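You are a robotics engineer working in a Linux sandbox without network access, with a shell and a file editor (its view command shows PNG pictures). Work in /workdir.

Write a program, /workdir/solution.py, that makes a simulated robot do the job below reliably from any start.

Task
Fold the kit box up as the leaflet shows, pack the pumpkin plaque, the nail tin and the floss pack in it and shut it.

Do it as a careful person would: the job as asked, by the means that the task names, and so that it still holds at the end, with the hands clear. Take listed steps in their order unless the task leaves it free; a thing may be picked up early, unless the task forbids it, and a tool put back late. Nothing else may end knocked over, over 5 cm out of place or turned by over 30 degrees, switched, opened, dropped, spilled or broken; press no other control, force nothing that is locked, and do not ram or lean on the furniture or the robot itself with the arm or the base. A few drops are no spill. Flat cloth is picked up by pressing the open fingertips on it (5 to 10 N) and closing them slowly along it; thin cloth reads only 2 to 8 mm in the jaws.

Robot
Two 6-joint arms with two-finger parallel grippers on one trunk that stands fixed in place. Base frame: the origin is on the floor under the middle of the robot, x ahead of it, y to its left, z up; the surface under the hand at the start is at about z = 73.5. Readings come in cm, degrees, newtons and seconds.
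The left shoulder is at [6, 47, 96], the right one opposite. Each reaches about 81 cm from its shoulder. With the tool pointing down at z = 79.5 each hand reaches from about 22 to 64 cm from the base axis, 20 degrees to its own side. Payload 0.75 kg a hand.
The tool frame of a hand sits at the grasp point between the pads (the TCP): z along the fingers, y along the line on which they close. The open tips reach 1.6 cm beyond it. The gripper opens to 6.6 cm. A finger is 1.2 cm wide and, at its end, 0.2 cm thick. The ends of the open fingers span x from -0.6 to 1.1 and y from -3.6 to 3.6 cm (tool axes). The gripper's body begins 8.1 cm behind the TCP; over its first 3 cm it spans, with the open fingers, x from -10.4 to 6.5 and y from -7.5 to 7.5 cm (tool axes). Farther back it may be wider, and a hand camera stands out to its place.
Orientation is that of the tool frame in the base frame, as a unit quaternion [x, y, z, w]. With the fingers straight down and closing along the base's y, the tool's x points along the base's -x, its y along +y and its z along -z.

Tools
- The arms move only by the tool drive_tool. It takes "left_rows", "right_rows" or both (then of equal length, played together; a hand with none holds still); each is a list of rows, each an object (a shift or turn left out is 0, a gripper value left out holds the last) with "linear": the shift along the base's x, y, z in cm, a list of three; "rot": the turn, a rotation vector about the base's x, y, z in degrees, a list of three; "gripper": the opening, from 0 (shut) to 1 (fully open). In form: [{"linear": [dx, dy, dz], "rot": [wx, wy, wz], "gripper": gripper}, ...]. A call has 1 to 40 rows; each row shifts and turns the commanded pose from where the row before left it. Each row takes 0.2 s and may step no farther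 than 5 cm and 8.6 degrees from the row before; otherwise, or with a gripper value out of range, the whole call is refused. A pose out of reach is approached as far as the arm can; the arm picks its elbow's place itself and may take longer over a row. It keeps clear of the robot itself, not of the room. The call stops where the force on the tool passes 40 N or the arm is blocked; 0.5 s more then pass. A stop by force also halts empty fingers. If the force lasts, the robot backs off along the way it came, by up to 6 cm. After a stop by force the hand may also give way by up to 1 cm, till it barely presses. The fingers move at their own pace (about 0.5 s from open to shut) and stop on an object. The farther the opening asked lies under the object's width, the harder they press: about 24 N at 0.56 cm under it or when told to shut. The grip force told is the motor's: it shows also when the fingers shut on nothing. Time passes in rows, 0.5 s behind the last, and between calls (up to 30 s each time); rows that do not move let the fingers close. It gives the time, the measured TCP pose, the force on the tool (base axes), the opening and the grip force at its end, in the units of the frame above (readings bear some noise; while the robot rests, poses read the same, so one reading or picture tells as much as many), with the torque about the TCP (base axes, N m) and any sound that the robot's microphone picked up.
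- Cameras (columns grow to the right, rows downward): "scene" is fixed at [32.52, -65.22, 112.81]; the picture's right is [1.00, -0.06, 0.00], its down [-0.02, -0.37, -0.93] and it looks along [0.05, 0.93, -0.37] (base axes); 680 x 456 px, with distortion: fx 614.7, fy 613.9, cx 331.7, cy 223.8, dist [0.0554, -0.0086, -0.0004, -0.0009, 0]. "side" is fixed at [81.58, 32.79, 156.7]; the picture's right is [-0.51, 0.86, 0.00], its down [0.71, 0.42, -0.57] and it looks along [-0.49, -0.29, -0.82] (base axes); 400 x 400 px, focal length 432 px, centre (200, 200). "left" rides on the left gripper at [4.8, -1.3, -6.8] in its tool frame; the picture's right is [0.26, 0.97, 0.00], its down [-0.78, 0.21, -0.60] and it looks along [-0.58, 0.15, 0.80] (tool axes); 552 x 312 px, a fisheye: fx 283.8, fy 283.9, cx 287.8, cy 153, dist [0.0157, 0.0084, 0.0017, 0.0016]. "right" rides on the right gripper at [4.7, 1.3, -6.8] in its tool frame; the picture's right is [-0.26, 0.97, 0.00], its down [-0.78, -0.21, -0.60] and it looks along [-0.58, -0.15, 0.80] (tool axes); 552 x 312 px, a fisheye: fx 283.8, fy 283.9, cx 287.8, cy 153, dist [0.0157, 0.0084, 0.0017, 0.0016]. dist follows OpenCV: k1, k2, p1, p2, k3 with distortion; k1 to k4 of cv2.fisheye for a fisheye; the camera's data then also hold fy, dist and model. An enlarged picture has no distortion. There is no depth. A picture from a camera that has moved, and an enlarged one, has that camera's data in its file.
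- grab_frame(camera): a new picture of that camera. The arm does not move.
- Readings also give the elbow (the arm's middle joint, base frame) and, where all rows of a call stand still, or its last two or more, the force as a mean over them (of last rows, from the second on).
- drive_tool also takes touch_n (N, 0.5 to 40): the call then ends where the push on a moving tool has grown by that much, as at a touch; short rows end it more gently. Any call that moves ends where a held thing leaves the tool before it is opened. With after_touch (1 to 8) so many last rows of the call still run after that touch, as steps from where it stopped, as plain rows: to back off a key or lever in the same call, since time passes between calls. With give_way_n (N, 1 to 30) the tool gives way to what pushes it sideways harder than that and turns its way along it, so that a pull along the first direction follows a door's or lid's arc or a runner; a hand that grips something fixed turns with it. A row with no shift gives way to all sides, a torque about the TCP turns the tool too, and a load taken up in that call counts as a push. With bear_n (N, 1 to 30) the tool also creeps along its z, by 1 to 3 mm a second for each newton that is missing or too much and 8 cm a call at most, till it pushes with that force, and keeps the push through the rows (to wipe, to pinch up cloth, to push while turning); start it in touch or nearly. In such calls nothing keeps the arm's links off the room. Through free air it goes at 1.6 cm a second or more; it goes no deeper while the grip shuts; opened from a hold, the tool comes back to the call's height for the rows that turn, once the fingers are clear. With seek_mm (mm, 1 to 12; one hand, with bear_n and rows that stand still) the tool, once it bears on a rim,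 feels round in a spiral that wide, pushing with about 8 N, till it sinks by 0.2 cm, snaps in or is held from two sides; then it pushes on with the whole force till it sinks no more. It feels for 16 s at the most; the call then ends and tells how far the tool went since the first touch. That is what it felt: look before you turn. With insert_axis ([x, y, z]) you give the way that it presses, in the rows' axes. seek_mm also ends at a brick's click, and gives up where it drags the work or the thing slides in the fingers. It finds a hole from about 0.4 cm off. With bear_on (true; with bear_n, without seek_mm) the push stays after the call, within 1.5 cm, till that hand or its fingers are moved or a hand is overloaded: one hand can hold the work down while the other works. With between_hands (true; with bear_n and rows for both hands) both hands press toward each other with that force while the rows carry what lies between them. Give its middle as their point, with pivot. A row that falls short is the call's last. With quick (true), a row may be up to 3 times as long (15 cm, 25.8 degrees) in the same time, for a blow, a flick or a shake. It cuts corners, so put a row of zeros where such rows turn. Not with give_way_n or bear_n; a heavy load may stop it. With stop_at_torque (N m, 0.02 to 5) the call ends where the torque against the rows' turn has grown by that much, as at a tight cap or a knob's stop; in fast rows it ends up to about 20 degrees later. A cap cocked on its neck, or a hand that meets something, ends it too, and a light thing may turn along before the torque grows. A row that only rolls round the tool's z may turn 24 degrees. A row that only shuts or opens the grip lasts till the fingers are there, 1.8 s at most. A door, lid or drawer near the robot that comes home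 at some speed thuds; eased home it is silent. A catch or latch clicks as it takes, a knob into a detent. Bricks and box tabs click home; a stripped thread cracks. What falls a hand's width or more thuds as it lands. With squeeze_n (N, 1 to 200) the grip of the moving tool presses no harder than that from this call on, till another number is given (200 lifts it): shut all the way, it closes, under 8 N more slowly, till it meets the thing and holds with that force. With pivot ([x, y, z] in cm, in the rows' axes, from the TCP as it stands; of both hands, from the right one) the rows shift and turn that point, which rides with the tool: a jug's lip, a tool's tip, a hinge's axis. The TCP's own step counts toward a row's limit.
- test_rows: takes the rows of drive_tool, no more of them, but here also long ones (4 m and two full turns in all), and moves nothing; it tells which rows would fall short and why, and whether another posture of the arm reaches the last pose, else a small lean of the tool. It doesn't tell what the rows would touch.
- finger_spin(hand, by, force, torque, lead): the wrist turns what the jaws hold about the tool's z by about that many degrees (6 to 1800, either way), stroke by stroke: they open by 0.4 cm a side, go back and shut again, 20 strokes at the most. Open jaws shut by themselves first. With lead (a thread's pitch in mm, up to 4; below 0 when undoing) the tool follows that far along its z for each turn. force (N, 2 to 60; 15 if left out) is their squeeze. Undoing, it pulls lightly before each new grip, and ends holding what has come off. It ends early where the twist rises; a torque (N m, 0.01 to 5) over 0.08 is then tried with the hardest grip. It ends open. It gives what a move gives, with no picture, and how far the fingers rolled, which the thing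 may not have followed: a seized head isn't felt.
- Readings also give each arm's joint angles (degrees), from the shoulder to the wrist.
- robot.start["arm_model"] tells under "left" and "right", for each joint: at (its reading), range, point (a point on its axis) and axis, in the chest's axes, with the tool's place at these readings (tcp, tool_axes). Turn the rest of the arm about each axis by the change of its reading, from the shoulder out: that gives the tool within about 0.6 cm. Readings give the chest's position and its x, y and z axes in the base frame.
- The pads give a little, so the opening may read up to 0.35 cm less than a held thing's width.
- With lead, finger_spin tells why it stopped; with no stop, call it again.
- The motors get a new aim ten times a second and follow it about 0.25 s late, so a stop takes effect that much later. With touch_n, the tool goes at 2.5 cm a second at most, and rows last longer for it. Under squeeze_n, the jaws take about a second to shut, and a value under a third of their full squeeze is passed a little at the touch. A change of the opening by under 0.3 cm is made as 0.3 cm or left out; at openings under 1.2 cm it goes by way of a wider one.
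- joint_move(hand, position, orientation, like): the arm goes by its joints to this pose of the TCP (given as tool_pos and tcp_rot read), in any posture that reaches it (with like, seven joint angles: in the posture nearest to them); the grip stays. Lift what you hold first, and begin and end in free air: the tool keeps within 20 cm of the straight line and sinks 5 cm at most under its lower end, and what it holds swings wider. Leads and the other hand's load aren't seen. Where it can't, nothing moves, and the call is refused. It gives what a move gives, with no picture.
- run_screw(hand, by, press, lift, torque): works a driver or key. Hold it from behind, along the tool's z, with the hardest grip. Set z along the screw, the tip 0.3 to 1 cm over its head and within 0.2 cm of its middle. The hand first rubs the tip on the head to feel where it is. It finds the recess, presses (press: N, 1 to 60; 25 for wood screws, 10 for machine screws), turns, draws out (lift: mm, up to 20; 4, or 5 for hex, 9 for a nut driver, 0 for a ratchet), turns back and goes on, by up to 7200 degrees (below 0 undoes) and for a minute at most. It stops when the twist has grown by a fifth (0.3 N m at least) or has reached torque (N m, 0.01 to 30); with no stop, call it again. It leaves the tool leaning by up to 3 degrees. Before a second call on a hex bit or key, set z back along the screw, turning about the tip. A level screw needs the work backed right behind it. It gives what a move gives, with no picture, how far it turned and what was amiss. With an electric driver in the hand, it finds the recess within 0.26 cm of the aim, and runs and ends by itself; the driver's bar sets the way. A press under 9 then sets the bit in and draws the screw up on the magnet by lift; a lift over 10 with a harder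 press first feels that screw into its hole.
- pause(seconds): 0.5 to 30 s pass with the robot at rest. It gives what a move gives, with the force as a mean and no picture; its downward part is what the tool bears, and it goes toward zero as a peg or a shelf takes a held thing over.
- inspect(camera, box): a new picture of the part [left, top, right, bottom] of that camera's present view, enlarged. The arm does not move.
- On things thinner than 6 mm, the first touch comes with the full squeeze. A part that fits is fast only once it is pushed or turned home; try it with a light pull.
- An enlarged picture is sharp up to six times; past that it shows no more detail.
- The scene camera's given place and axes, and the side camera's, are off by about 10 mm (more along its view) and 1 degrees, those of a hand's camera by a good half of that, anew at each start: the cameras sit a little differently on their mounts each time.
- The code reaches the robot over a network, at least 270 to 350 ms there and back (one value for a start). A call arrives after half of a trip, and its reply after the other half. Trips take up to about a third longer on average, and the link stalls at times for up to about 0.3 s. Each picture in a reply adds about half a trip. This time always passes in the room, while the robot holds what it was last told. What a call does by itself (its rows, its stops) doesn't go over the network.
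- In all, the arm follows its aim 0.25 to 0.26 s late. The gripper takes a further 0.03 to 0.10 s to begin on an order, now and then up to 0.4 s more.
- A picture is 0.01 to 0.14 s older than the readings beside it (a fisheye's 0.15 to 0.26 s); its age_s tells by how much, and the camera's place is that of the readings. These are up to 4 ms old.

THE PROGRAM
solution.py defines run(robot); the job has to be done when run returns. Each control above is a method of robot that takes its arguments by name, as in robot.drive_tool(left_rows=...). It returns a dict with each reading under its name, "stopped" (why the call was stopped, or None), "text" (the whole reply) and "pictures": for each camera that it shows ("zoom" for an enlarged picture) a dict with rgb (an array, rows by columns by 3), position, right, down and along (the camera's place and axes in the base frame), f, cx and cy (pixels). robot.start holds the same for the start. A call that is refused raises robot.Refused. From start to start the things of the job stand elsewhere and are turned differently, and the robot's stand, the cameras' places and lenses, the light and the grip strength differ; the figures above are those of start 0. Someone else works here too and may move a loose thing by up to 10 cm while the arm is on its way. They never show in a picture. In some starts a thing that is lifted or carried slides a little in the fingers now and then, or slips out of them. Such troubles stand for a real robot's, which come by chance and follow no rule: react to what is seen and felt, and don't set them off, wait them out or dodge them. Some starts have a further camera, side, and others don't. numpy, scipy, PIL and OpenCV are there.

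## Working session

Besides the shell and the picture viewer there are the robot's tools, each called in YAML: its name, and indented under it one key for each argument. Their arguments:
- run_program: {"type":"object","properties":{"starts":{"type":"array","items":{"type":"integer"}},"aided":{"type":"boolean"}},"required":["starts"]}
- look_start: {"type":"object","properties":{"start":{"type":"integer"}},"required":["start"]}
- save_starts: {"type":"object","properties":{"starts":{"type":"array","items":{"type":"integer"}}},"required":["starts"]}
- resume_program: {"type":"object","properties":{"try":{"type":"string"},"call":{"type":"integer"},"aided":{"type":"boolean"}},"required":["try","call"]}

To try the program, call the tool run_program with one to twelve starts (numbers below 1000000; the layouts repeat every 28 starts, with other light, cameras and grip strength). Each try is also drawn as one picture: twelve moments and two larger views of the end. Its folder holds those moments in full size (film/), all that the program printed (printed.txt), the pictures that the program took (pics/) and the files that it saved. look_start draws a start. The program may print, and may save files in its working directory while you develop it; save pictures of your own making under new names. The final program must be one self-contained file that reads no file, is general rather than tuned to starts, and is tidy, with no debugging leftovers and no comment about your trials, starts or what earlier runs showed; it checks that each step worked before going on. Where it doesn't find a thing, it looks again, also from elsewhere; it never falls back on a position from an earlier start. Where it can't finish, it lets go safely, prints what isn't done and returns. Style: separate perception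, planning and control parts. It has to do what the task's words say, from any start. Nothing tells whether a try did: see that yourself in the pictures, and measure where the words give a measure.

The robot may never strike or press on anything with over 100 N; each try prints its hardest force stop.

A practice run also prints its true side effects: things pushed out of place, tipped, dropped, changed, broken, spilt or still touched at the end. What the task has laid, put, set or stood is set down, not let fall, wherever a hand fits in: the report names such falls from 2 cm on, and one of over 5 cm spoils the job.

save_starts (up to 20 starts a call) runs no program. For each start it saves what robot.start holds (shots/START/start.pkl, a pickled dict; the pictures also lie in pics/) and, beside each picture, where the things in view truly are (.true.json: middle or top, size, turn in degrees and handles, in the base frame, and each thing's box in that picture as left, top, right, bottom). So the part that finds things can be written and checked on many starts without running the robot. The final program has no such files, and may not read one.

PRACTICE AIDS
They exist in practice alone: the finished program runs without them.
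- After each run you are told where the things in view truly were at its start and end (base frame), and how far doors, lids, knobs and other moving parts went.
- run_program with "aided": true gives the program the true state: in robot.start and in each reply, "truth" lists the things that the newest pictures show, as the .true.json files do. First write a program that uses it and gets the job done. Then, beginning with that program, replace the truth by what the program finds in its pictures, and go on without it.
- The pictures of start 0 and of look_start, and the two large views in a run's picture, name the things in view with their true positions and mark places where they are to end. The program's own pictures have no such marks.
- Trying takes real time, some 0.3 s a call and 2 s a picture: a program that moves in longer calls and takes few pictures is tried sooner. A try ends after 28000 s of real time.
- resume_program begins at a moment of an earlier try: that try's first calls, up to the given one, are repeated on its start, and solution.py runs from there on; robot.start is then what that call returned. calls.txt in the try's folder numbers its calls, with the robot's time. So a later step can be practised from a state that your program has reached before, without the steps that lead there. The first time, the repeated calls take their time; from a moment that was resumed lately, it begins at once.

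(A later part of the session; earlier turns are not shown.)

View /workdir/pics/m_scene1.png

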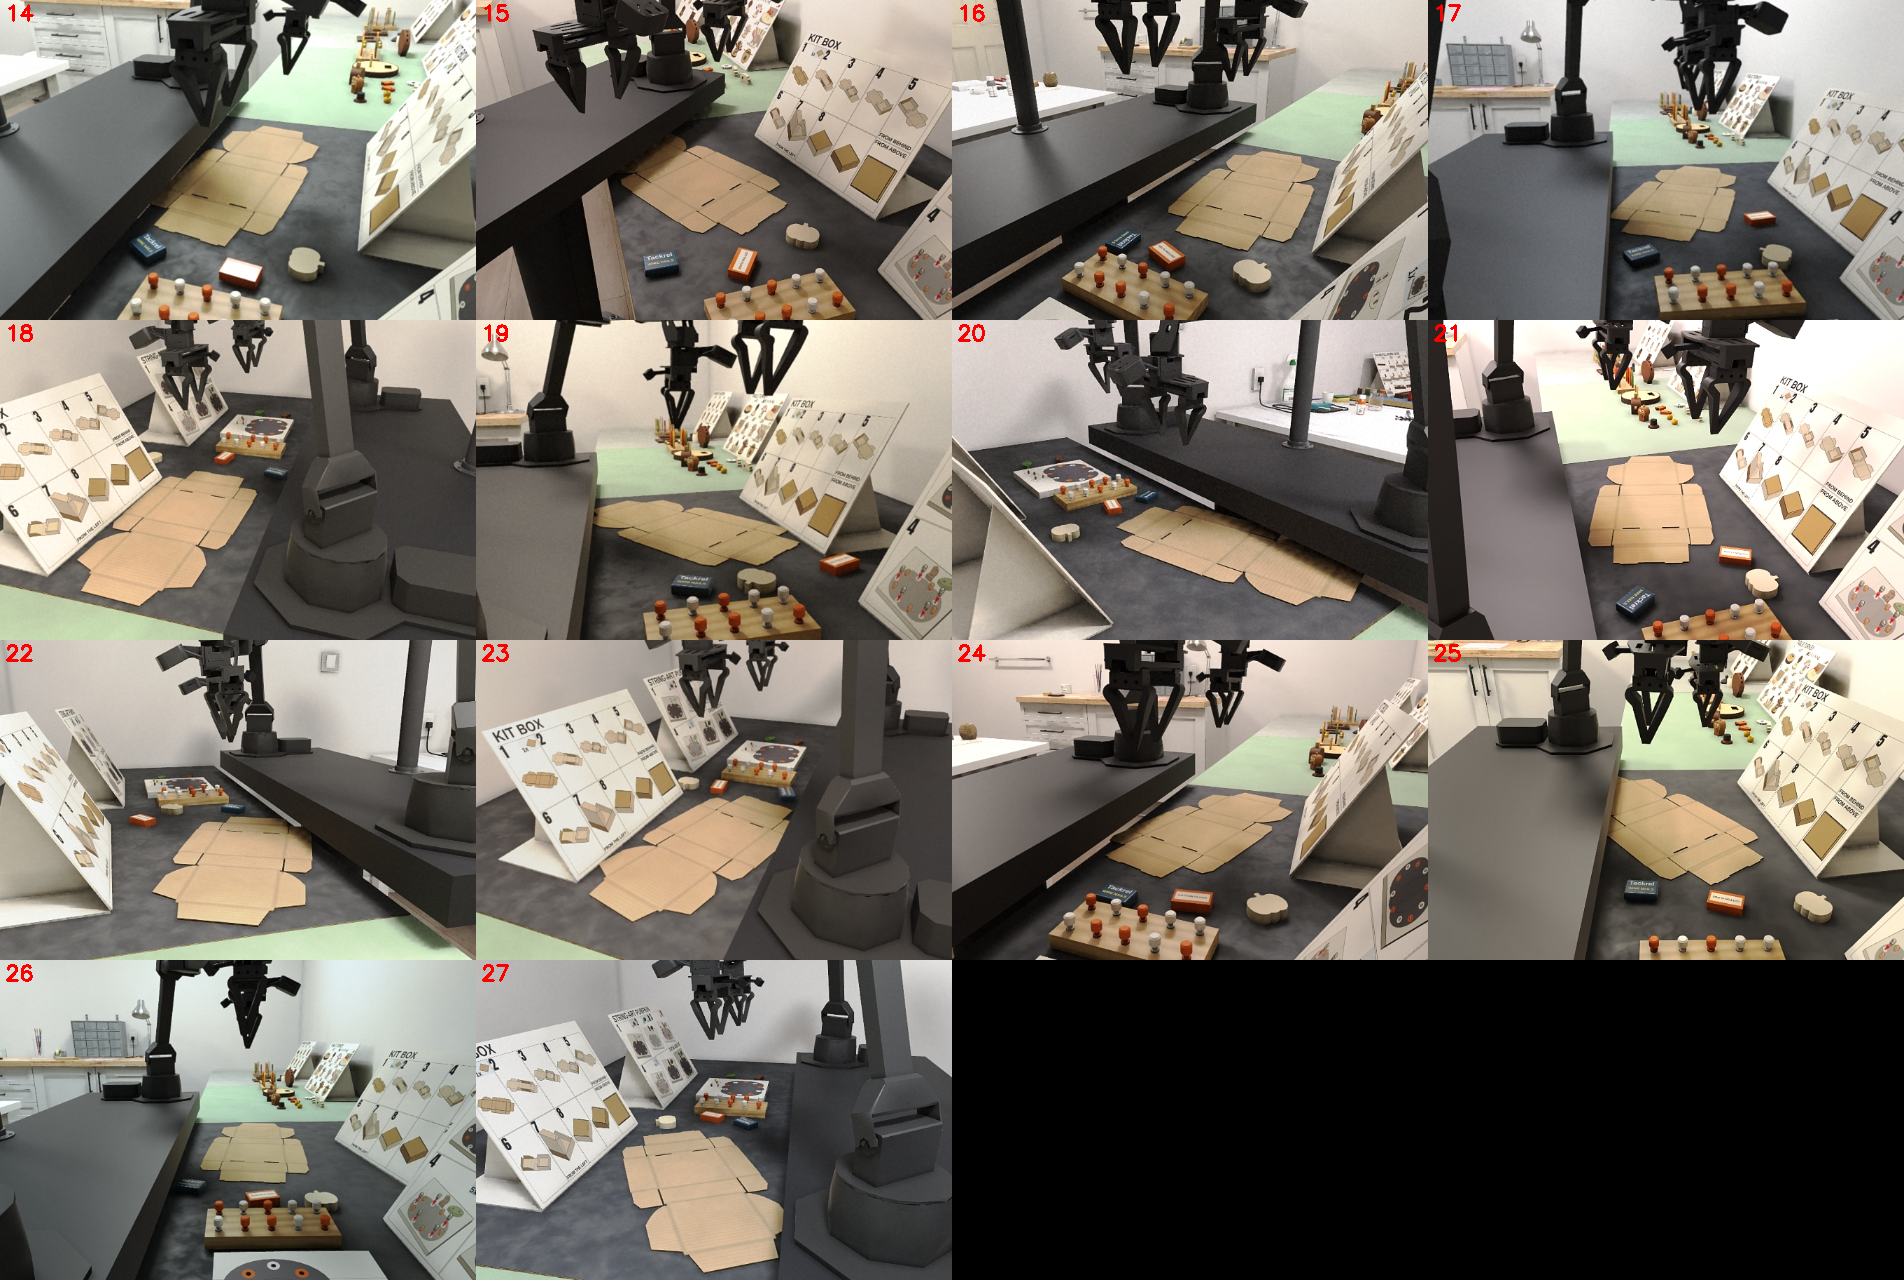

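```bash
cd /workdir; python3 -c "
import json,glob,os,pickle
for s in range(28):
    for f in glob.glob(f'shots/{s}/pics/*.true.json'):
        for t in json.load(open(f))['things']:
            if t['name'].startswith('kit box ') and t['name']!='kit box inside' or t['name']=='leaflet': print(s,f[-16:],t)
" | head -60
cat > solution.py <<'E'
import numpy as np, pickle
def run(robot):
    print(robot.start.get('truth'))
    r=robot.grab_frame(camera='scene')
    print(r['text'])
    for box in ([0,80,270,360],[0,80,140,220],[100,80,240,220],[0,200,140,340],[100,180,240,320]):
        r=robot.inspect(camera='scene',box=box)
        print(r['text'], r['pictures']['zoom']['rgb'].shape,{k:v for k,v in r['pictures']['zoom'].items() if k!='rgb'})
E
```

```text
1 0_side.true.json {'name': 'kit box inner wall', 'centre': [33.9, 1.8, 73.6], 'handles': [[34.3, 0.0, 73.6]], 'moves': 'turns', 'axis': [-0.98, -0.19, 0.0], 'pivot': [33.4, 4.3, 73.6], 'now': -0.0, 'shut_open': [90.0, 0.0], 'box': [194, 246, 259, 287]}
1 0_side.true.json {'name': 'kit box wall top', 'centre': [33.3, 4.7, 73.6], 'moves': 'turns', 'axis': [-0.98, -0.19, 0.0], 'pivot': [33.3, 5.0, 73.6], 'now': -0.0, 'shut_open': [90.0, 0.0], 'box': [193, 244, 246, 279]}
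1 0_side.true.json {'name': 'kit box left front ear', 'centre': [22.6, 5.7, 73.6], 'handles': [[24.1, 3.6, 73.6]], 'moves': 'turns', 'axis': [-0.98, -0.19, 0.0], 'pivot': [22.0, 8.5, 73.6], 'now': -0.0, 'shut_open': [90.0, 0.0], 'box': [158, 261, 191, 288]}
1 _scene.true.json {'name': 'kit box inner wall', 'centre': [33.9, 1.8, 73.6], 'handles': [[34.3, 0.0, 73.6]], 'moves': 'turns', 'axis': [-0.98, -0.19, 0.0], 'pivot': [33.4, 4.3, 73.6], 'now': -0.0, 'shut_open': [90.0, 0.0], 'box': [244, 235, 334, 266]}
1 _scene.true.json {'name': 'kit box wall top', 'centre': [33.3, 4.7, 73.6], 'moves': 'turns', 'axis': [-0.98, -0.19, 0.0], 'pivot': [33.3, 5.0, 73.6], 'now': -0.0, 'shut_open': [90.0, 0.0], 'box': [255, 245, 337, 267]}
1 _scene.true.json {'name': 'kit box left front ear', 'centre': [22.6, 5.7, 73.6], 'handles': [[24.1, 3.6, 73.6]], 'moves': 'turns', 'axis': [-0.98, -0.19, 0.0], 'pivot': [22.0, 8.5, 73.6], 'now': -0.0, 'shut_open': [90.0, 0.0], 'box': [338, 240, 382, 258]}
1 _right.true.json {'name': 'kit box inner wall', 'centre': [33.9, 1.8, 73.6], 'handles': [[34.3, 0.0, 73.6]], 'moves': 'turns', 'axis': [-0.98, -0.19, 0.0], 'pivot': [33.4, 4.3, 73.6], 'now': -0.0, 'shut_open': [90.0, 0.0], 'box': [338, -38, 430, 107]}
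1 _right.true.json {'name': 'kit box wall top', 'centre': [33.3, 4.7, 73.6], 'moves': 'turns', 'axis': [-0.98, -0.19, 0.0], 'pivot': [33.3, 5.0, 73.6], 'now': -0.0, 'shut_open': [90.0, 0.0], 'box': [391, -35, 434, 83]}
1 _right.true.json {'name': 'kit box left front ear', 'centre': [22.6, 5.7, 73.6], 'handles': [[24.1, 3.6, 73.6]], 'moves': 'turns', 'axis': [-0.98, -0.19, 0.0], 'pivot': [22.0, 8.5, 73.6], 'now': -0.0, 'shut_open': [90.0, 0.0], 'box': [366, -122, 460, -26]}
1 0_left.true.json {'name': 'kit box inner wall', 'centre': [33.9, 1.8, 73.6], 'handles': [[34.3, 0.0, 73.6]], 'moves': 'turns', 'axis': [-0.98, -0.19, 0.0], 'pivot': [33.4, 4.3, 73.6], 'now': -0.0, 'shut_open': [90.0, 0.0], 'box': [-3, -145, 87, -59]}
1 0_left.true.json {'name': 'kit box wall top', 'centre': [33.3, 4.7, 73.6], 'moves': 'turns', 'axis': [-0.98, -0.19, 0.0], 'pivot': [33.3, 5.0, 73.6], 'now': -0.0, 'shut_open': [90.0, 0.0], 'box': [30, -146, 90, -76]}
1 0_left.true.json {'name': 'kit box left front ear', 'centre': [22.6, 5.7, 73.6], 'handles': [[24.1, 3.6, 73.6]], 'moves': 'turns', 'axis': [-0.98, -0.19, 0.0], 'pivot': [22.0, 8.5, 73.6], 'now': -0.0, 'shut_open': [90.0, 0.0]}
2 0_side.true.json {'name': 'leaflet', 'centre': [62.6, 27.8, 86.8], 'size': [42.0, 19.3, 26.5], 'yaw': -88.0, 'tilt': 0, 'foot_top_z': [73.5, 100.0], 'box': [0, 45, 148, 267]}
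2 0_side.true.json {'name': 'kit box right lid wing', 'centre': [44.1, 35.8, 73.6], 'handles': [[46.1, 36.3, 73.6]], 'moves': 'turns', 'axis': [-0.4, -0.92, 0.0], 'pivot': [42.1, 36.3, 73.6], 'now': 0.0, 'shut_open': [90.0, 0.0], 'box': [91, 224, 148, 256]}
2 0_side.true.json {'name': 'kit box right back ear', 'centre': [40.9, 26.0, 73.6], 'handles': [[41.5, 28.3, 73.6]], 'moves': 'turns', 'axis': [0.92, -0.4, 0.0], 'pivot': [39.8, 23.3, 73.6], 'now': 0.0, 'shut_open': [90.0, 0.0], 'box': [138, 202, 170, 225]}
2 0_side.true.json {'name': 'kit box lid', 'centre': [35.5, 39.2, 73.6], 'moves': 'turns', 'axis': [0.92, -0.4, 0.0], 'pivot': [32.6, 32.6, 73.6], 'now': 0.0, 'shut_open': [90.0, 0.0], 'box': [92, 226, 195, 305]}
2 0_side.true.json {'name': 'kit box lid flap', 'centre': [39.3, 47.7, 73.6], 'handles': [[39.9, 49.1, 73.6]], 'moves': 'turns', 'axis': [0.92, -0.4, 0.0], 'pivot': [38.4, 45.7, 73.6], 'now': 0.0, 'shut_open': [90.0, 0.0], 'box': [76, 260, 132, 313]}
2 0_side.true.json {'name': 'kit box back wall', 'centre': [31.5, 30.2, 73.6], 'moves': 'turns', 'axis': [0.92, -0.4, 0.0], 'pivot': [30.5, 27.8, 73.6], 'now': -0.0, 'shut_open': [90.0, 0.0], 'box': [150, 213, 217, 266]}
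2 _scene.true.json {'name': 'leaflet', 'centre': [62.6, 27.8, 86.8], 'size': [42.0, 19.3, 26.5], 'yaw': -88.0, 'tilt': 0, 'foot_top_z': [73.5, 100.0], 'box': [20, 115, 296, 461]}
2 _scene.true.json {'name': 'kit box right lid wing', 'centre': [44.1, 35.8, 73.6], 'handles': [[46.1, 36.3, 73.6]], 'moves': 'turns', 'axis': [-0.4, -0.92, 0.0], 'pivot': [42.1, 36.3, 73.6], 'now': 0.0, 'shut_open': [90.0, 0.0], 'box': [289, 317, 330, 378]}
2 _scene.true.json {'name': 'kit box right back ear', 'centre': [40.9, 26.0, 73.6], 'handles': [[41.5, 28.3, 73.6]], 'moves': 'turns', 'axis': [0.92, -0.4, 0.0], 'pivot': [39.8, 23.3, 73.6], 'now': 0.0, 'shut_open': [90.0, 0.0], 'box': [279, 294, 315, 320]}
2 _scene.true.json {'name': 'kit box lid', 'centre': [35.5, 39.2, 73.6], 'moves': 'turns', 'axis': [0.92, -0.4, 0.0], 'pivot': [32.6, 32.6, 73.6], 'now': 0.0, 'shut_open': [90.0, 0.0], 'box': [320, 309, 456, 383]}
2 _scene.true.json {'name': 'kit box lid flap', 'centre': [39.3, 47.7, 73.6], 'handles': [[39.9, 49.1, 73.6]], 'moves': 'turns', 'axis': [0.92, -0.4, 0.0], 'pivot': [38.4, 45.7, 73.6], 'now': 0.0, 'shut_open': [90.0, 0.0], 'box': [335, 372, 452, 407]}
2 _scene.true.json {'name': 'kit box back wall', 'centre': [31.5, 30.2, 73.6], 'moves': 'turns', 'axis': [0.92, -0.4, 0.0], 'pivot': [30.5, 27.8, 73.6], 'now': -0.0, 'shut_open': [90.0, 0.0], 'box': [314, 290, 429, 316]}
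2 _right.true.json {'name': 'leaflet', 'centre': [62.6, 27.8, 86.8], 'size': [42.0, 19.3, 26.5], 'yaw': -88.0, 'tilt': 0, 'foot_top_z': [73.5, 100.0], 'box': [381, 101, 586, 340]}
2 _right.true.json {'name': 'kit box right lid wing', 'centre': [44.1, 35.8, 73.6], 'handles': [[46.1, 36.3, 73.6]], 'moves': 'turns', 'axis': [-0.4, -0.92, 0.0], 'pivot': [42.1, 36.3, 73.6], 'now': 0.0, 'shut_open': [90.0, 0.0], 'box': [523, 59, 569, 105]}
2 _right.true.json {'name': 'kit box right back ear', 'centre': [40.9, 26.0, 73.6], 'handles': [[41.5, 28.3, 73.6]], 'moves': 'turns', 'axis': [0.92, -0.4, 0.0], 'pivot': [39.8, 23.3, 73.6], 'now': 0.0, 'shut_open': [90.0, 0.0], 'box': [484, 47, 527, 88]}
2 _right.true.json {'name': 'kit box lid', 'centre': [35.5, 39.2, 73.6], 'moves': 'turns', 'axis': [0.92, -0.4, 0.0], 'pivot': [32.6, 32.6, 73.6], 'now': 0.0, 'shut_open': [90.0, 0.0], 'box': [500, -45, 617, 97]}
2 _right.true.json {'name': 'kit box lid flap', 'centre': [39.3, 47.7, 73.6], 'handles': [[39.9, 49.1, 73.6]], 'moves': 'turns', 'axis': [0.92, -0.4, 0.0], 'pivot': [38.4, 45.7, 73.6], 'now': 0.0, 'shut_open': [90.0, 0.0], 'box': [554, 0, 620, 96]}
2 _right.true.json {'name': 'kit box back wall', 'centre': [31.5, 30.2, 73.6], 'moves': 'turns', 'axis': [0.92, -0.4, 0.0], 'pivot': [30.5, 27.8, 73.6], 'now': -0.0, 'shut_open': [90.0, 0.0], 'box': [475, -64, 583, 75]}
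2 0_left.true.json {'name': 'leaflet', 'centre': [62.6, 27.8, 86.8], 'size': [42.0, 19.3, 26.5], 'yaw': -88.0, 'tilt': 0, 'foot_top_z': [73.5, 100.0], 'box': [-23, 4, 407, 357]}
2 0_left.true.json {'name': 'kit box right lid wing', 'centre': [44.1, 35.8, 73.6], 'handles': [[46.1, 36.3, 73.6]], 'moves': 'turns', 'axis': [-0.4, -0.92, 0.0], 'pivot': [42.1, 36.3, 73.6], 'now': 0.0, 'shut_open': [90.0, 0.0], 'box': [264, -76, 371, 24]}
2 0_left.true.json {'name': 'kit box right back ear', 'centre': [40.9, 26.0, 73.6], 'handles': [[41.5, 28.3, 73.6]], 'moves': 'turns', 'axis': [0.92, -0.4, 0.0], 'pivot': [39.8, 23.3, 73.6], 'now': 0.0, 'shut_open': [90.0, 0.0], 'box': [186, -107, 267, -38]}
2 0_left.true.json {'name': 'kit box lid', 'centre': [35.5, 39.2, 73.6], 'moves': 'turns', 'axis': [0.92, -0.4, 0.0], 'pivot': [32.6, 32.6, 73.6], 'now': 0.0, 'shut_open': [90.0, 0.0], 'box': [264, -181, 484, 24]}
2 0_left.true.json {'name': 'kit box lid flap', 'centre': [39.3, 47.7, 73.6], 'handles': [[39.9, 49.1, 73.6]], 'moves': 'turns', 'axis': [0.92, -0.4, 0.0], 'pivot': [38.4, 45.7, 73.6], 'now': 0.0, 'shut_open': [90.0, 0.0], 'box': [361, -95, 488, 36]}
2 0_left.true.json {'name': 'kit box back wall', 'centre': [31.5, 30.2, 73.6], 'moves': 'turns', 'axis': [0.92, -0.4, 0.0], 'pivot': [30.5, 27.8, 73.6], 'now': -0.0, 'shut_open': [90.0, 0.0], 'box': [217, -180, 391, -68]}
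3 0_side.true.json {'name': 'kit box right side', 'centre': [41.5, 14.2, 73.6], 'moves': 'turns', 'axis': [0.16, -0.99, 0.0], 'pivot': [38.9, 13.8, 73.6], 'now': -0.0, 'shut_open': [90.0, 0.0], 'box': [221, 203, 270, 253]}
3 0_side.true.json {'name': 'kit box right back ear', 'centre': [39.9, 24.4, 73.6], 'handles': [[39.1, 26.5, 73.6]], 'moves': 'turns', 'axis': [0.99, 0.16, 0.0], 'pivot': [40.4, 21.5, 73.6], 'now': 0.0, 'shut_open': [90.0, 0.0], 'box': [255, 189, 279, 212]}
3 0_side.true.json {'name': 'kit box back wall', 'centre': [29.7, 22.8, 73.6], 'moves': 'turns', 'axis': [0.99, 0.16, 0.0], 'pivot': [30.1, 20.2, 73.6], 'now': -0.0, 'shut_open': [90.0, 0.0], 'box': [210, 163, 265, 202]}
3 0_side.true.json {'name': 'kit box right front ear', 'centre': [43.1, 4.1, 73.6], 'handles': [[43.0, 1.8, 73.6]], 'moves': 'turns', 'axis': [-0.99, -0.16, 0.0], 'pivot': [42.7, 7.0, 73.6], 'now': -0.0, 'shut_open': [90.0, 0.0], 'box': [208, 242, 238, 268]}
3 0_side.true.json {'name': 'kit box right lid wing', 'centre': [37.2, 34.3, 73.6], 'handles': [[38.7, 35.8, 73.6]], 'moves': 'turns', 'axis': [0.16, -0.99, 0.0], 'pivot': [35.3, 33.6, 73.6], 'now': 0.0, 'shut_open': [90.0, 0.0], 'box': [265, 159, 299, 189]}
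3 0_side.true.json {'name': 'kit box front wall', 'centre': [32.9, 2.4, 73.6], 'moves': 'turns', 'axis': [-0.99, -0.16, 0.0], 'pivot': [32.5, 5.1, 73.6], 'now': -0.0, 'shut_open': [90.0, 0.0], 'box': [160, 211, 220, 258]}
3 0_side.true.json {'name': 'leaflet', 'centre': [61.4, 26.0, 86.8], 'size': [42.0, 19.3, 26.5], 'yaw': -89.0, 'tilt': 0, 'foot_top_z': [73.5, 100.0], 'box': [252, 163, 400, 341]}
3 0_side.true.json {'name': 'kit box lid', 'centre': [28.2, 32.5, 73.6], 'moves': 'turns', 'axis': [0.99, 0.16, 0.0], 'pivot': [29.3, 25.4, 73.6], 'now': 0.0, 'shut_open': [90.0, 0.0], 'box': [222, 139, 290, 188]}
3 0_side.true.json {'name': 'kit box left side', 'centre': [21.1, 11.0, 73.6], 'moves': 'turns', 'axis': [-0.16, 0.99, 0.0], 'pivot': [23.8, 11.4, 73.6], 'now': -0.0, 'shut_open': [90.0, 0.0], 'box': [160, 167, 209, 210]}
3 _scene.true.json {'name': 'kit box right side', 'centre': [41.5, 14.2, 73.6], 'moves': 'turns', 'axis': [0.16, -0.99, 0.0], 'pivot': [38.9, 13.8, 73.6], 'now': -0.0, 'shut_open': [90.0, 0.0], 'box': [292, 243, 371, 292]}
3 _scene.true.json {'name': 'kit box right back ear', 'centre': [39.9, 24.4, 73.6], 'handles': [[39.1, 26.5, 73.6]], 'moves': 'turns', 'axis': [0.99, 0.16, 0.0], 'pivot': [40.4, 21.5, 73.6], 'now': 0.0, 'shut_open': [90.0, 0.0], 'box': [277, 231, 319, 250]}
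3 _scene.true.json {'name': 'kit box back wall', 'centre': [29.7, 22.8, 73.6], 'moves': 'turns', 'axis': [0.99, 0.16, 0.0], 'pivot': [30.1, 20.2, 73.6], 'now': -0.0, 'shut_open': [90.0, 0.0], 'box': [185, 237, 290, 275]}
3 _scene.true.json {'name': 'kit box right front ear', 'centre': [43.1, 4.1, 73.6], 'handles': [[43.0, 1.8, 73.6]], 'moves': 'turns', 'axis': [-0.99, -0.16, 0.0], 'pivot': [42.7, 7.0, 73.6], 'now': -0.0, 'shut_open': [90.0, 0.0], 'box': [342, 282, 388, 311]}
3 _scene.true.json {'name': 'kit box right lid wing', 'centre': [37.2, 34.3, 73.6], 'handles': [[38.7, 35.8, 73.6]], 'moves': 'turns', 'axis': [0.16, -0.99, 0.0], 'pivot': [35.3, 33.6, 73.6], 'now': 0.0, 'shut_open': [90.0, 0.0], 'box': [241, 208, 283, 237]}
3 _scene.true.json {'name': 'kit box front wall', 'centre': [32.9, 2.4, 73.6], 'moves': 'turns', 'axis': [-0.99, -0.16, 0.0], 'pivot': [32.5, 5.1, 73.6], 'now': -0.0, 'shut_open': [90.0, 0.0], 'box': [238, 292, 363, 348]}
3 _scene.true.json {'name': 'leaflet', 'centre': [61.4, 26.0, 86.8], 'size': [42.0, 19.3, 26.5], 'yaw': -89.0, 'tilt': 0, 'foot_top_z': [73.5, 100.0], 'box': [314, 53, 532, 281]}
3 _scene.true.json {'name': 'kit box lid', 'centre': [28.2, 32.5, 73.6], 'moves': 'turns', 'axis': [0.99, 0.16, 0.0], 'pivot': [29.3, 25.4, 73.6], 'now': 0.0, 'shut_open': [90.0, 0.0], 'box': [161, 209, 273, 259]}
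3 _scene.true.json {'name': 'kit box left side', 'centre': [21.1, 11.0, 73.6], 'moves': 'turns', 'axis': [-0.16, 0.99, 0.0], 'pivot': [23.8, 11.4, 73.6], 'now': -0.0, 'shut_open': [90.0, 0.0], 'box': [175, 275, 237, 337]}
3 _right.true.json {'name': 'kit box right side', 'centre': [41.5, 14.2, 73.6], 'moves': 'turns', 'axis': [0.16, -0.99, 0.0], 'pivot': [38.9, 13.8, 73.6], 'now': -0.0, 'shut_open': [90.0, 0.0], 'box': [404, 14, 492, 87]}
3 _right.true.json {'name': 'kit box right back ear', 'centre': [39.9, 24.4, 73.6], 'handles': [[39.1, 26.5, 73.6]], 'moves': 'turns', 'axis': [0.99, 0.16, 0.0], 'pivot': [40.4, 21.5, 73.6], 'now': 0.0, 'shut_open': [90.0, 0.0], 'box': [480, 15, 517, 63]}
3 _right.true.json {'name': 'kit box back wall', 'centre': [29.7, 22.8, 73.6], 'moves': 'turns', 'axis': [0.99, 0.16, 0.0], 'pivot': [30.1, 20.2, 73.6], 'now': -0.0, 'shut_open': [90.0, 0.0], 'box': [456, -83, 524, 37]}
3 _right.true.json {'name': 'kit box right front ear', 'centre': [43.1, 4.1, 73.6], 'handles': [[43.0, 1.8, 73.6]], 'moves': 'turns', 'axis': [-0.99, -0.16, 0.0], 'pivot': [42.7, 7.0, 73.6], 'now': -0.0, 'shut_open': [90.0, 0.0], 'box': [372, 50, 414, 90]}
3 _right.true.json {'name': 'kit box right lid wing', 'centre': [37.2, 34.3, 73.6], 'handles': [[38.7, 35.8, 73.6]], 'moves': 'turns', 'axis': [0.16, -0.99, 0.0], 'pivot': [35.3, 33.6, 73.6], 'now': 0.0, 'shut_open': [90.0, 0.0], 'box': [503, -13, 566, 47]}
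3 _right.true.json {'name': 'kit box front wall', 'centre': [32.9, 2.4, 73.6], 'moves': 'turns', 'axis': [-0.99, -0.16, 0.0], 'pivot': [32.5, 5.1, 73.6], 'now': -0.0, 'shut_open': [90.0, 0.0], 'box': [339, -54, 407, 66]}Traceback (most recent call last):
  File "<string>", line 6, in <module>
    if t['name'].startswith('kit box ') and t['name']!='kit box inside' or t['name']=='leaflet': print(s,f[-16:],t)
                                                                                                 ~~~~~^^^^^^^^^^^^^
BrokenPipeError: [Errno 32] Broken pipe
```

run_program:
  starts: [12]
  aided: true

```text
start 12: the program ran to its end; ended at 3 s after 6 calls; force stops 0; side effects: none; picture: runs/003_start12/film.png
truly, at the start (base frame, cm): kit box middle [38.3, 6.6, 73.6], turned -11.0 degrees; pumpkin plaque middle [44.6, -20.3, 74.3], turned 149.0 degrees; kit box inside top [38.3, 6.8, 73.8], turned -11.0 degrees; nail tin middle [22.8, -22.2, 74.3], turned -21.0 degrees; floss pack middle [27.7, -15.5, 74.3], turned -7.0 degrees; string pin middle [38.8, -28.6, 75.9], turned -90.0 degrees; string pin middle [34.8, -28.6, 75.9], turned -90.0 degrees; string pin middle [42.8, -28.6, 75.9], turned -90.0 degrees; string pin middle [30.8, -28.6, 75.9], turned -90.0 degrees; string pin middle [38.8, -33.4, 75.9], turned -90.0 degrees; string pin middle [34.8, -33.4, 75.9], turned -90.0 degrees; string pin middle [42.8, -33.4, 75.9], turned -90.0 degrees; string pin middle [30.8, -33.4, 75.9], turned -90.0 degrees; string pin middle [26.8, -28.6, 75.9], turned -90.0 degrees; pin holder middle [34.8, -31.0, 74.5], turned -90.0 degrees; string pin middle [26.8, -33.4, 75.9], turned -90.0 degrees
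truly, at the end (base frame, cm): kit box middle [38.3, 6.6, 73.6], turned -11.0 degrees; pumpkin plaque middle [44.6, -20.3, 74.3], turned 149.0 degrees; kit box inside top [38.3, 6.8, 73.8], turned -11.0 degrees; nail tin middle [22.8, -22.2, 74.3], turned -21.0 degrees; floss pack middle [27.7, -15.5, 74.3], turned -7.0 degrees; string pin middle [38.8, -28.6, 75.9], turned -90.0 degrees; string pin middle [34.8, -28.6, 75.9], turned -90.0 degrees; string pin middle [42.8, -28.6, 75.9], turned -90.0 degrees; string pin middle [30.8, -28.6, 75.9], turned -90.0 degrees; string pin middle [38.8, -33.4, 75.9], turned -90.0 degrees; string pin middle [34.8, -33.4, 75.9], turned -90.0 degrees; string pin middle [42.8, -33.4, 75.9], turned -90.0 degrees; string pin middle [30.8, -33.4, 75.9], turned -90.0 degrees; string pin middle [26.8, -28.6, 75.9], turned -90.0 degrees; pin holder middle [34.8, -31.0, 74.5], turned -90.0 degrees; string pin middle [26.8, -33.4, 75.9], turned -90.0 degrees
 75.9], 'size': [1.4, 1.4, 3.3], 'yaw': -90.0, 'tilt': 0, 'foot_top_z': [74.3, 77.6]}, {'name': 'string pin', 'centre': [38.8, -33.4, 75.9], 'size': [1.4, 1.4, 3.3], 'yaw': -90.0, 'tilt': 0, 'foot_top_z': [74.3, 77.6]}, {'name': 'string pin', 'centre': [34.8, -33.4, 75.9], 'size': [1.4, 1.4, 3.3], 'yaw': -90.0, 'tilt': 0, 'foot_top_z': [74.3, 77.6]}, {'name': 'string pin', 'centre': [42.8, -33.4, 75.9], 'size': [1.4, 1.4, 3.3], 'yaw': -90.0, 'tilt': 0, 'foot_top_z': [74.3, 77.6]}, {'name': 'string pin', 'centre': [30.8, -33.4, 75.9], 'size': [1.4, 1.4, 3.3], 'yaw': -90.0, 'tilt': 0, 'foot_top_z': [74.3, 77.6]}, {'name': 'string pin', 'centre': [26.8, -28.6, 75.9], 'size': [1.4, 1.4, 3.3], 'yaw': -90.0, 'tilt': 0, 'foot_top_z': [74.3, 77.6]}, {'name': 'pin holder', 'centre': [34.8, -31.0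, 74.5], 'size': [8.4, 20.0, 2.0], 'yaw': -90.0, 'tilt': 0, 'foot_top_z': [73.5, 75.5]}, {'name': 'string pin', 'centre': [26.8, -33.4, 75.9], 'size': [1.4, 1.4, 3.3], 'yaw': -90.0, 'tilt': 0, 'foot_top_z': [74.3, 77.6]}]
taken
1.63 times; it has an f, cx and cy of its own (455, 680, 3) {'position': array([ 12.46,  80.89, 119.86]), 'right': array([-0.937 , -0.3495,  0.    ]), 'down': array([-0.1533,  0.411 , -0.8987]), 'along': array([ 0.314 , -0.842 , -0.4386]), 'f': 919.4, 'cx': 566.8, 'cy': 233.7, 'age_s': 0.055}
3.28 times; it has an f, cx and cy of its own (455, 680, 3) {'position': array([ 12.46,  80.89, 119.86]), 'right': array([-0.937 , -0.3495,  0.    ]), 'down': array([-0.1533,  0.411 , -0.8987]), 'along': array([ 0.314 , -0.842 , -0.4386]), 'f': 1849.2, 'cx': 1139.9, 'cy': 467.5, 'age_s': 0.059}
3.27 times; it has an f, cx and cy of its own (455, 680, 3) {'position': array([ 12.46,  80.89, 119.86]), 'right': array([-0.937 , -0.3495,  0.    ]), 'down': array([-0.1533,  0.411 , -0.8987]), 'along': array([ 0.314 , -0.842 , -0.4386]), 'f': 1840.5, 'cx': 863.5, 'cy': 467.7, 'age_s': 0.064}
3.28 times; it has an f, cx and cy of its own (455, 680, 3) {'position': array([ 12.46,  80.89, 119.86]), 'right': array([-0.937 , -0.3495,  0.    ]), 'down': array([-0.1533,  0.411 , -0.8987]), 'along': array([ 0.314 , -0.842 , -0.4386]), 'f': 1845.9, 'cx': 1137.9, 'cy': 77.4, 'age_s': 0.089}
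3.26 times; it has an f, cx and cy of its own (455, 680, 3) {'position': array([ 12.46,  80.89, 119.86]), 'right': array([-0.937 , -0.3495,  0.    ]), 'down': array([-0.1533,  0.411 , -0.8987]), 'along': array([ 0.314 , -0.842 , -0.4386]), 'f': 1836.2, 'cx': 862.5, 'cy': 142.5, 'age_s': 0.066}
```

```bash
cd /workdir; ls -R runs/003_start12; cat runs/003_start12/calls.txt; python3 -c "
import cv2,numpy as np,glob
f=sorted(glob.glob('runs/003_start12/pics/*zoom*.png'));print(f)
ims=[cv2.imread(x) for x in f[1:5]]
cv2.imwrite('pics/leaf.png',cv2.resize(np.vstack([np.hstack(ims[:2]),np.hstack(ims[2:])]),None,fx=1.3,fy=1.3,interpolation=cv2.INTER_CUBIC))"
```

```text
runs/003_start12:
calls.txt
film
film.png
pics
printed.txt
solution.py

runs/003_start12/film:
00_0s.png
01_0s.png
02_0s.png
03_0s.png
04_0s.png
05_0s.png
06_0s.png
07_0s.png
08_0s.png
09_3s.png
10_3s.png
11_3s.png

runs/003_start12/pics:
000_left.json
000_left.png
000_right.json
000_right.png
000_scene.json
000_scene.png
000_side.json
000_side.png
001_scene.json
001_scene.png
002_zoom.json
002_zoom.png
003_zoom.json
003_zoom.png
004_zoom.json
004_zoom.png
005_zoom.json
005_zoom.png
006_zoom.json
006_zoom.png
1 0.2 s grab_frame
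2 0.9 s inspect
3 1.4 s inspect
4 1.9 s inspect
5 2.5 s inspect
6 3.1 s inspect
['runs/003_start12/pics/002_zoom.png', 'runs/003_start12/pics/003_zoom.png', 'runs/003_start12/pics/004_zoom.png', 'runs/003_start12/pics/005_zoom.png', 'runs/003_start12/pics/006_zoom.png']
```

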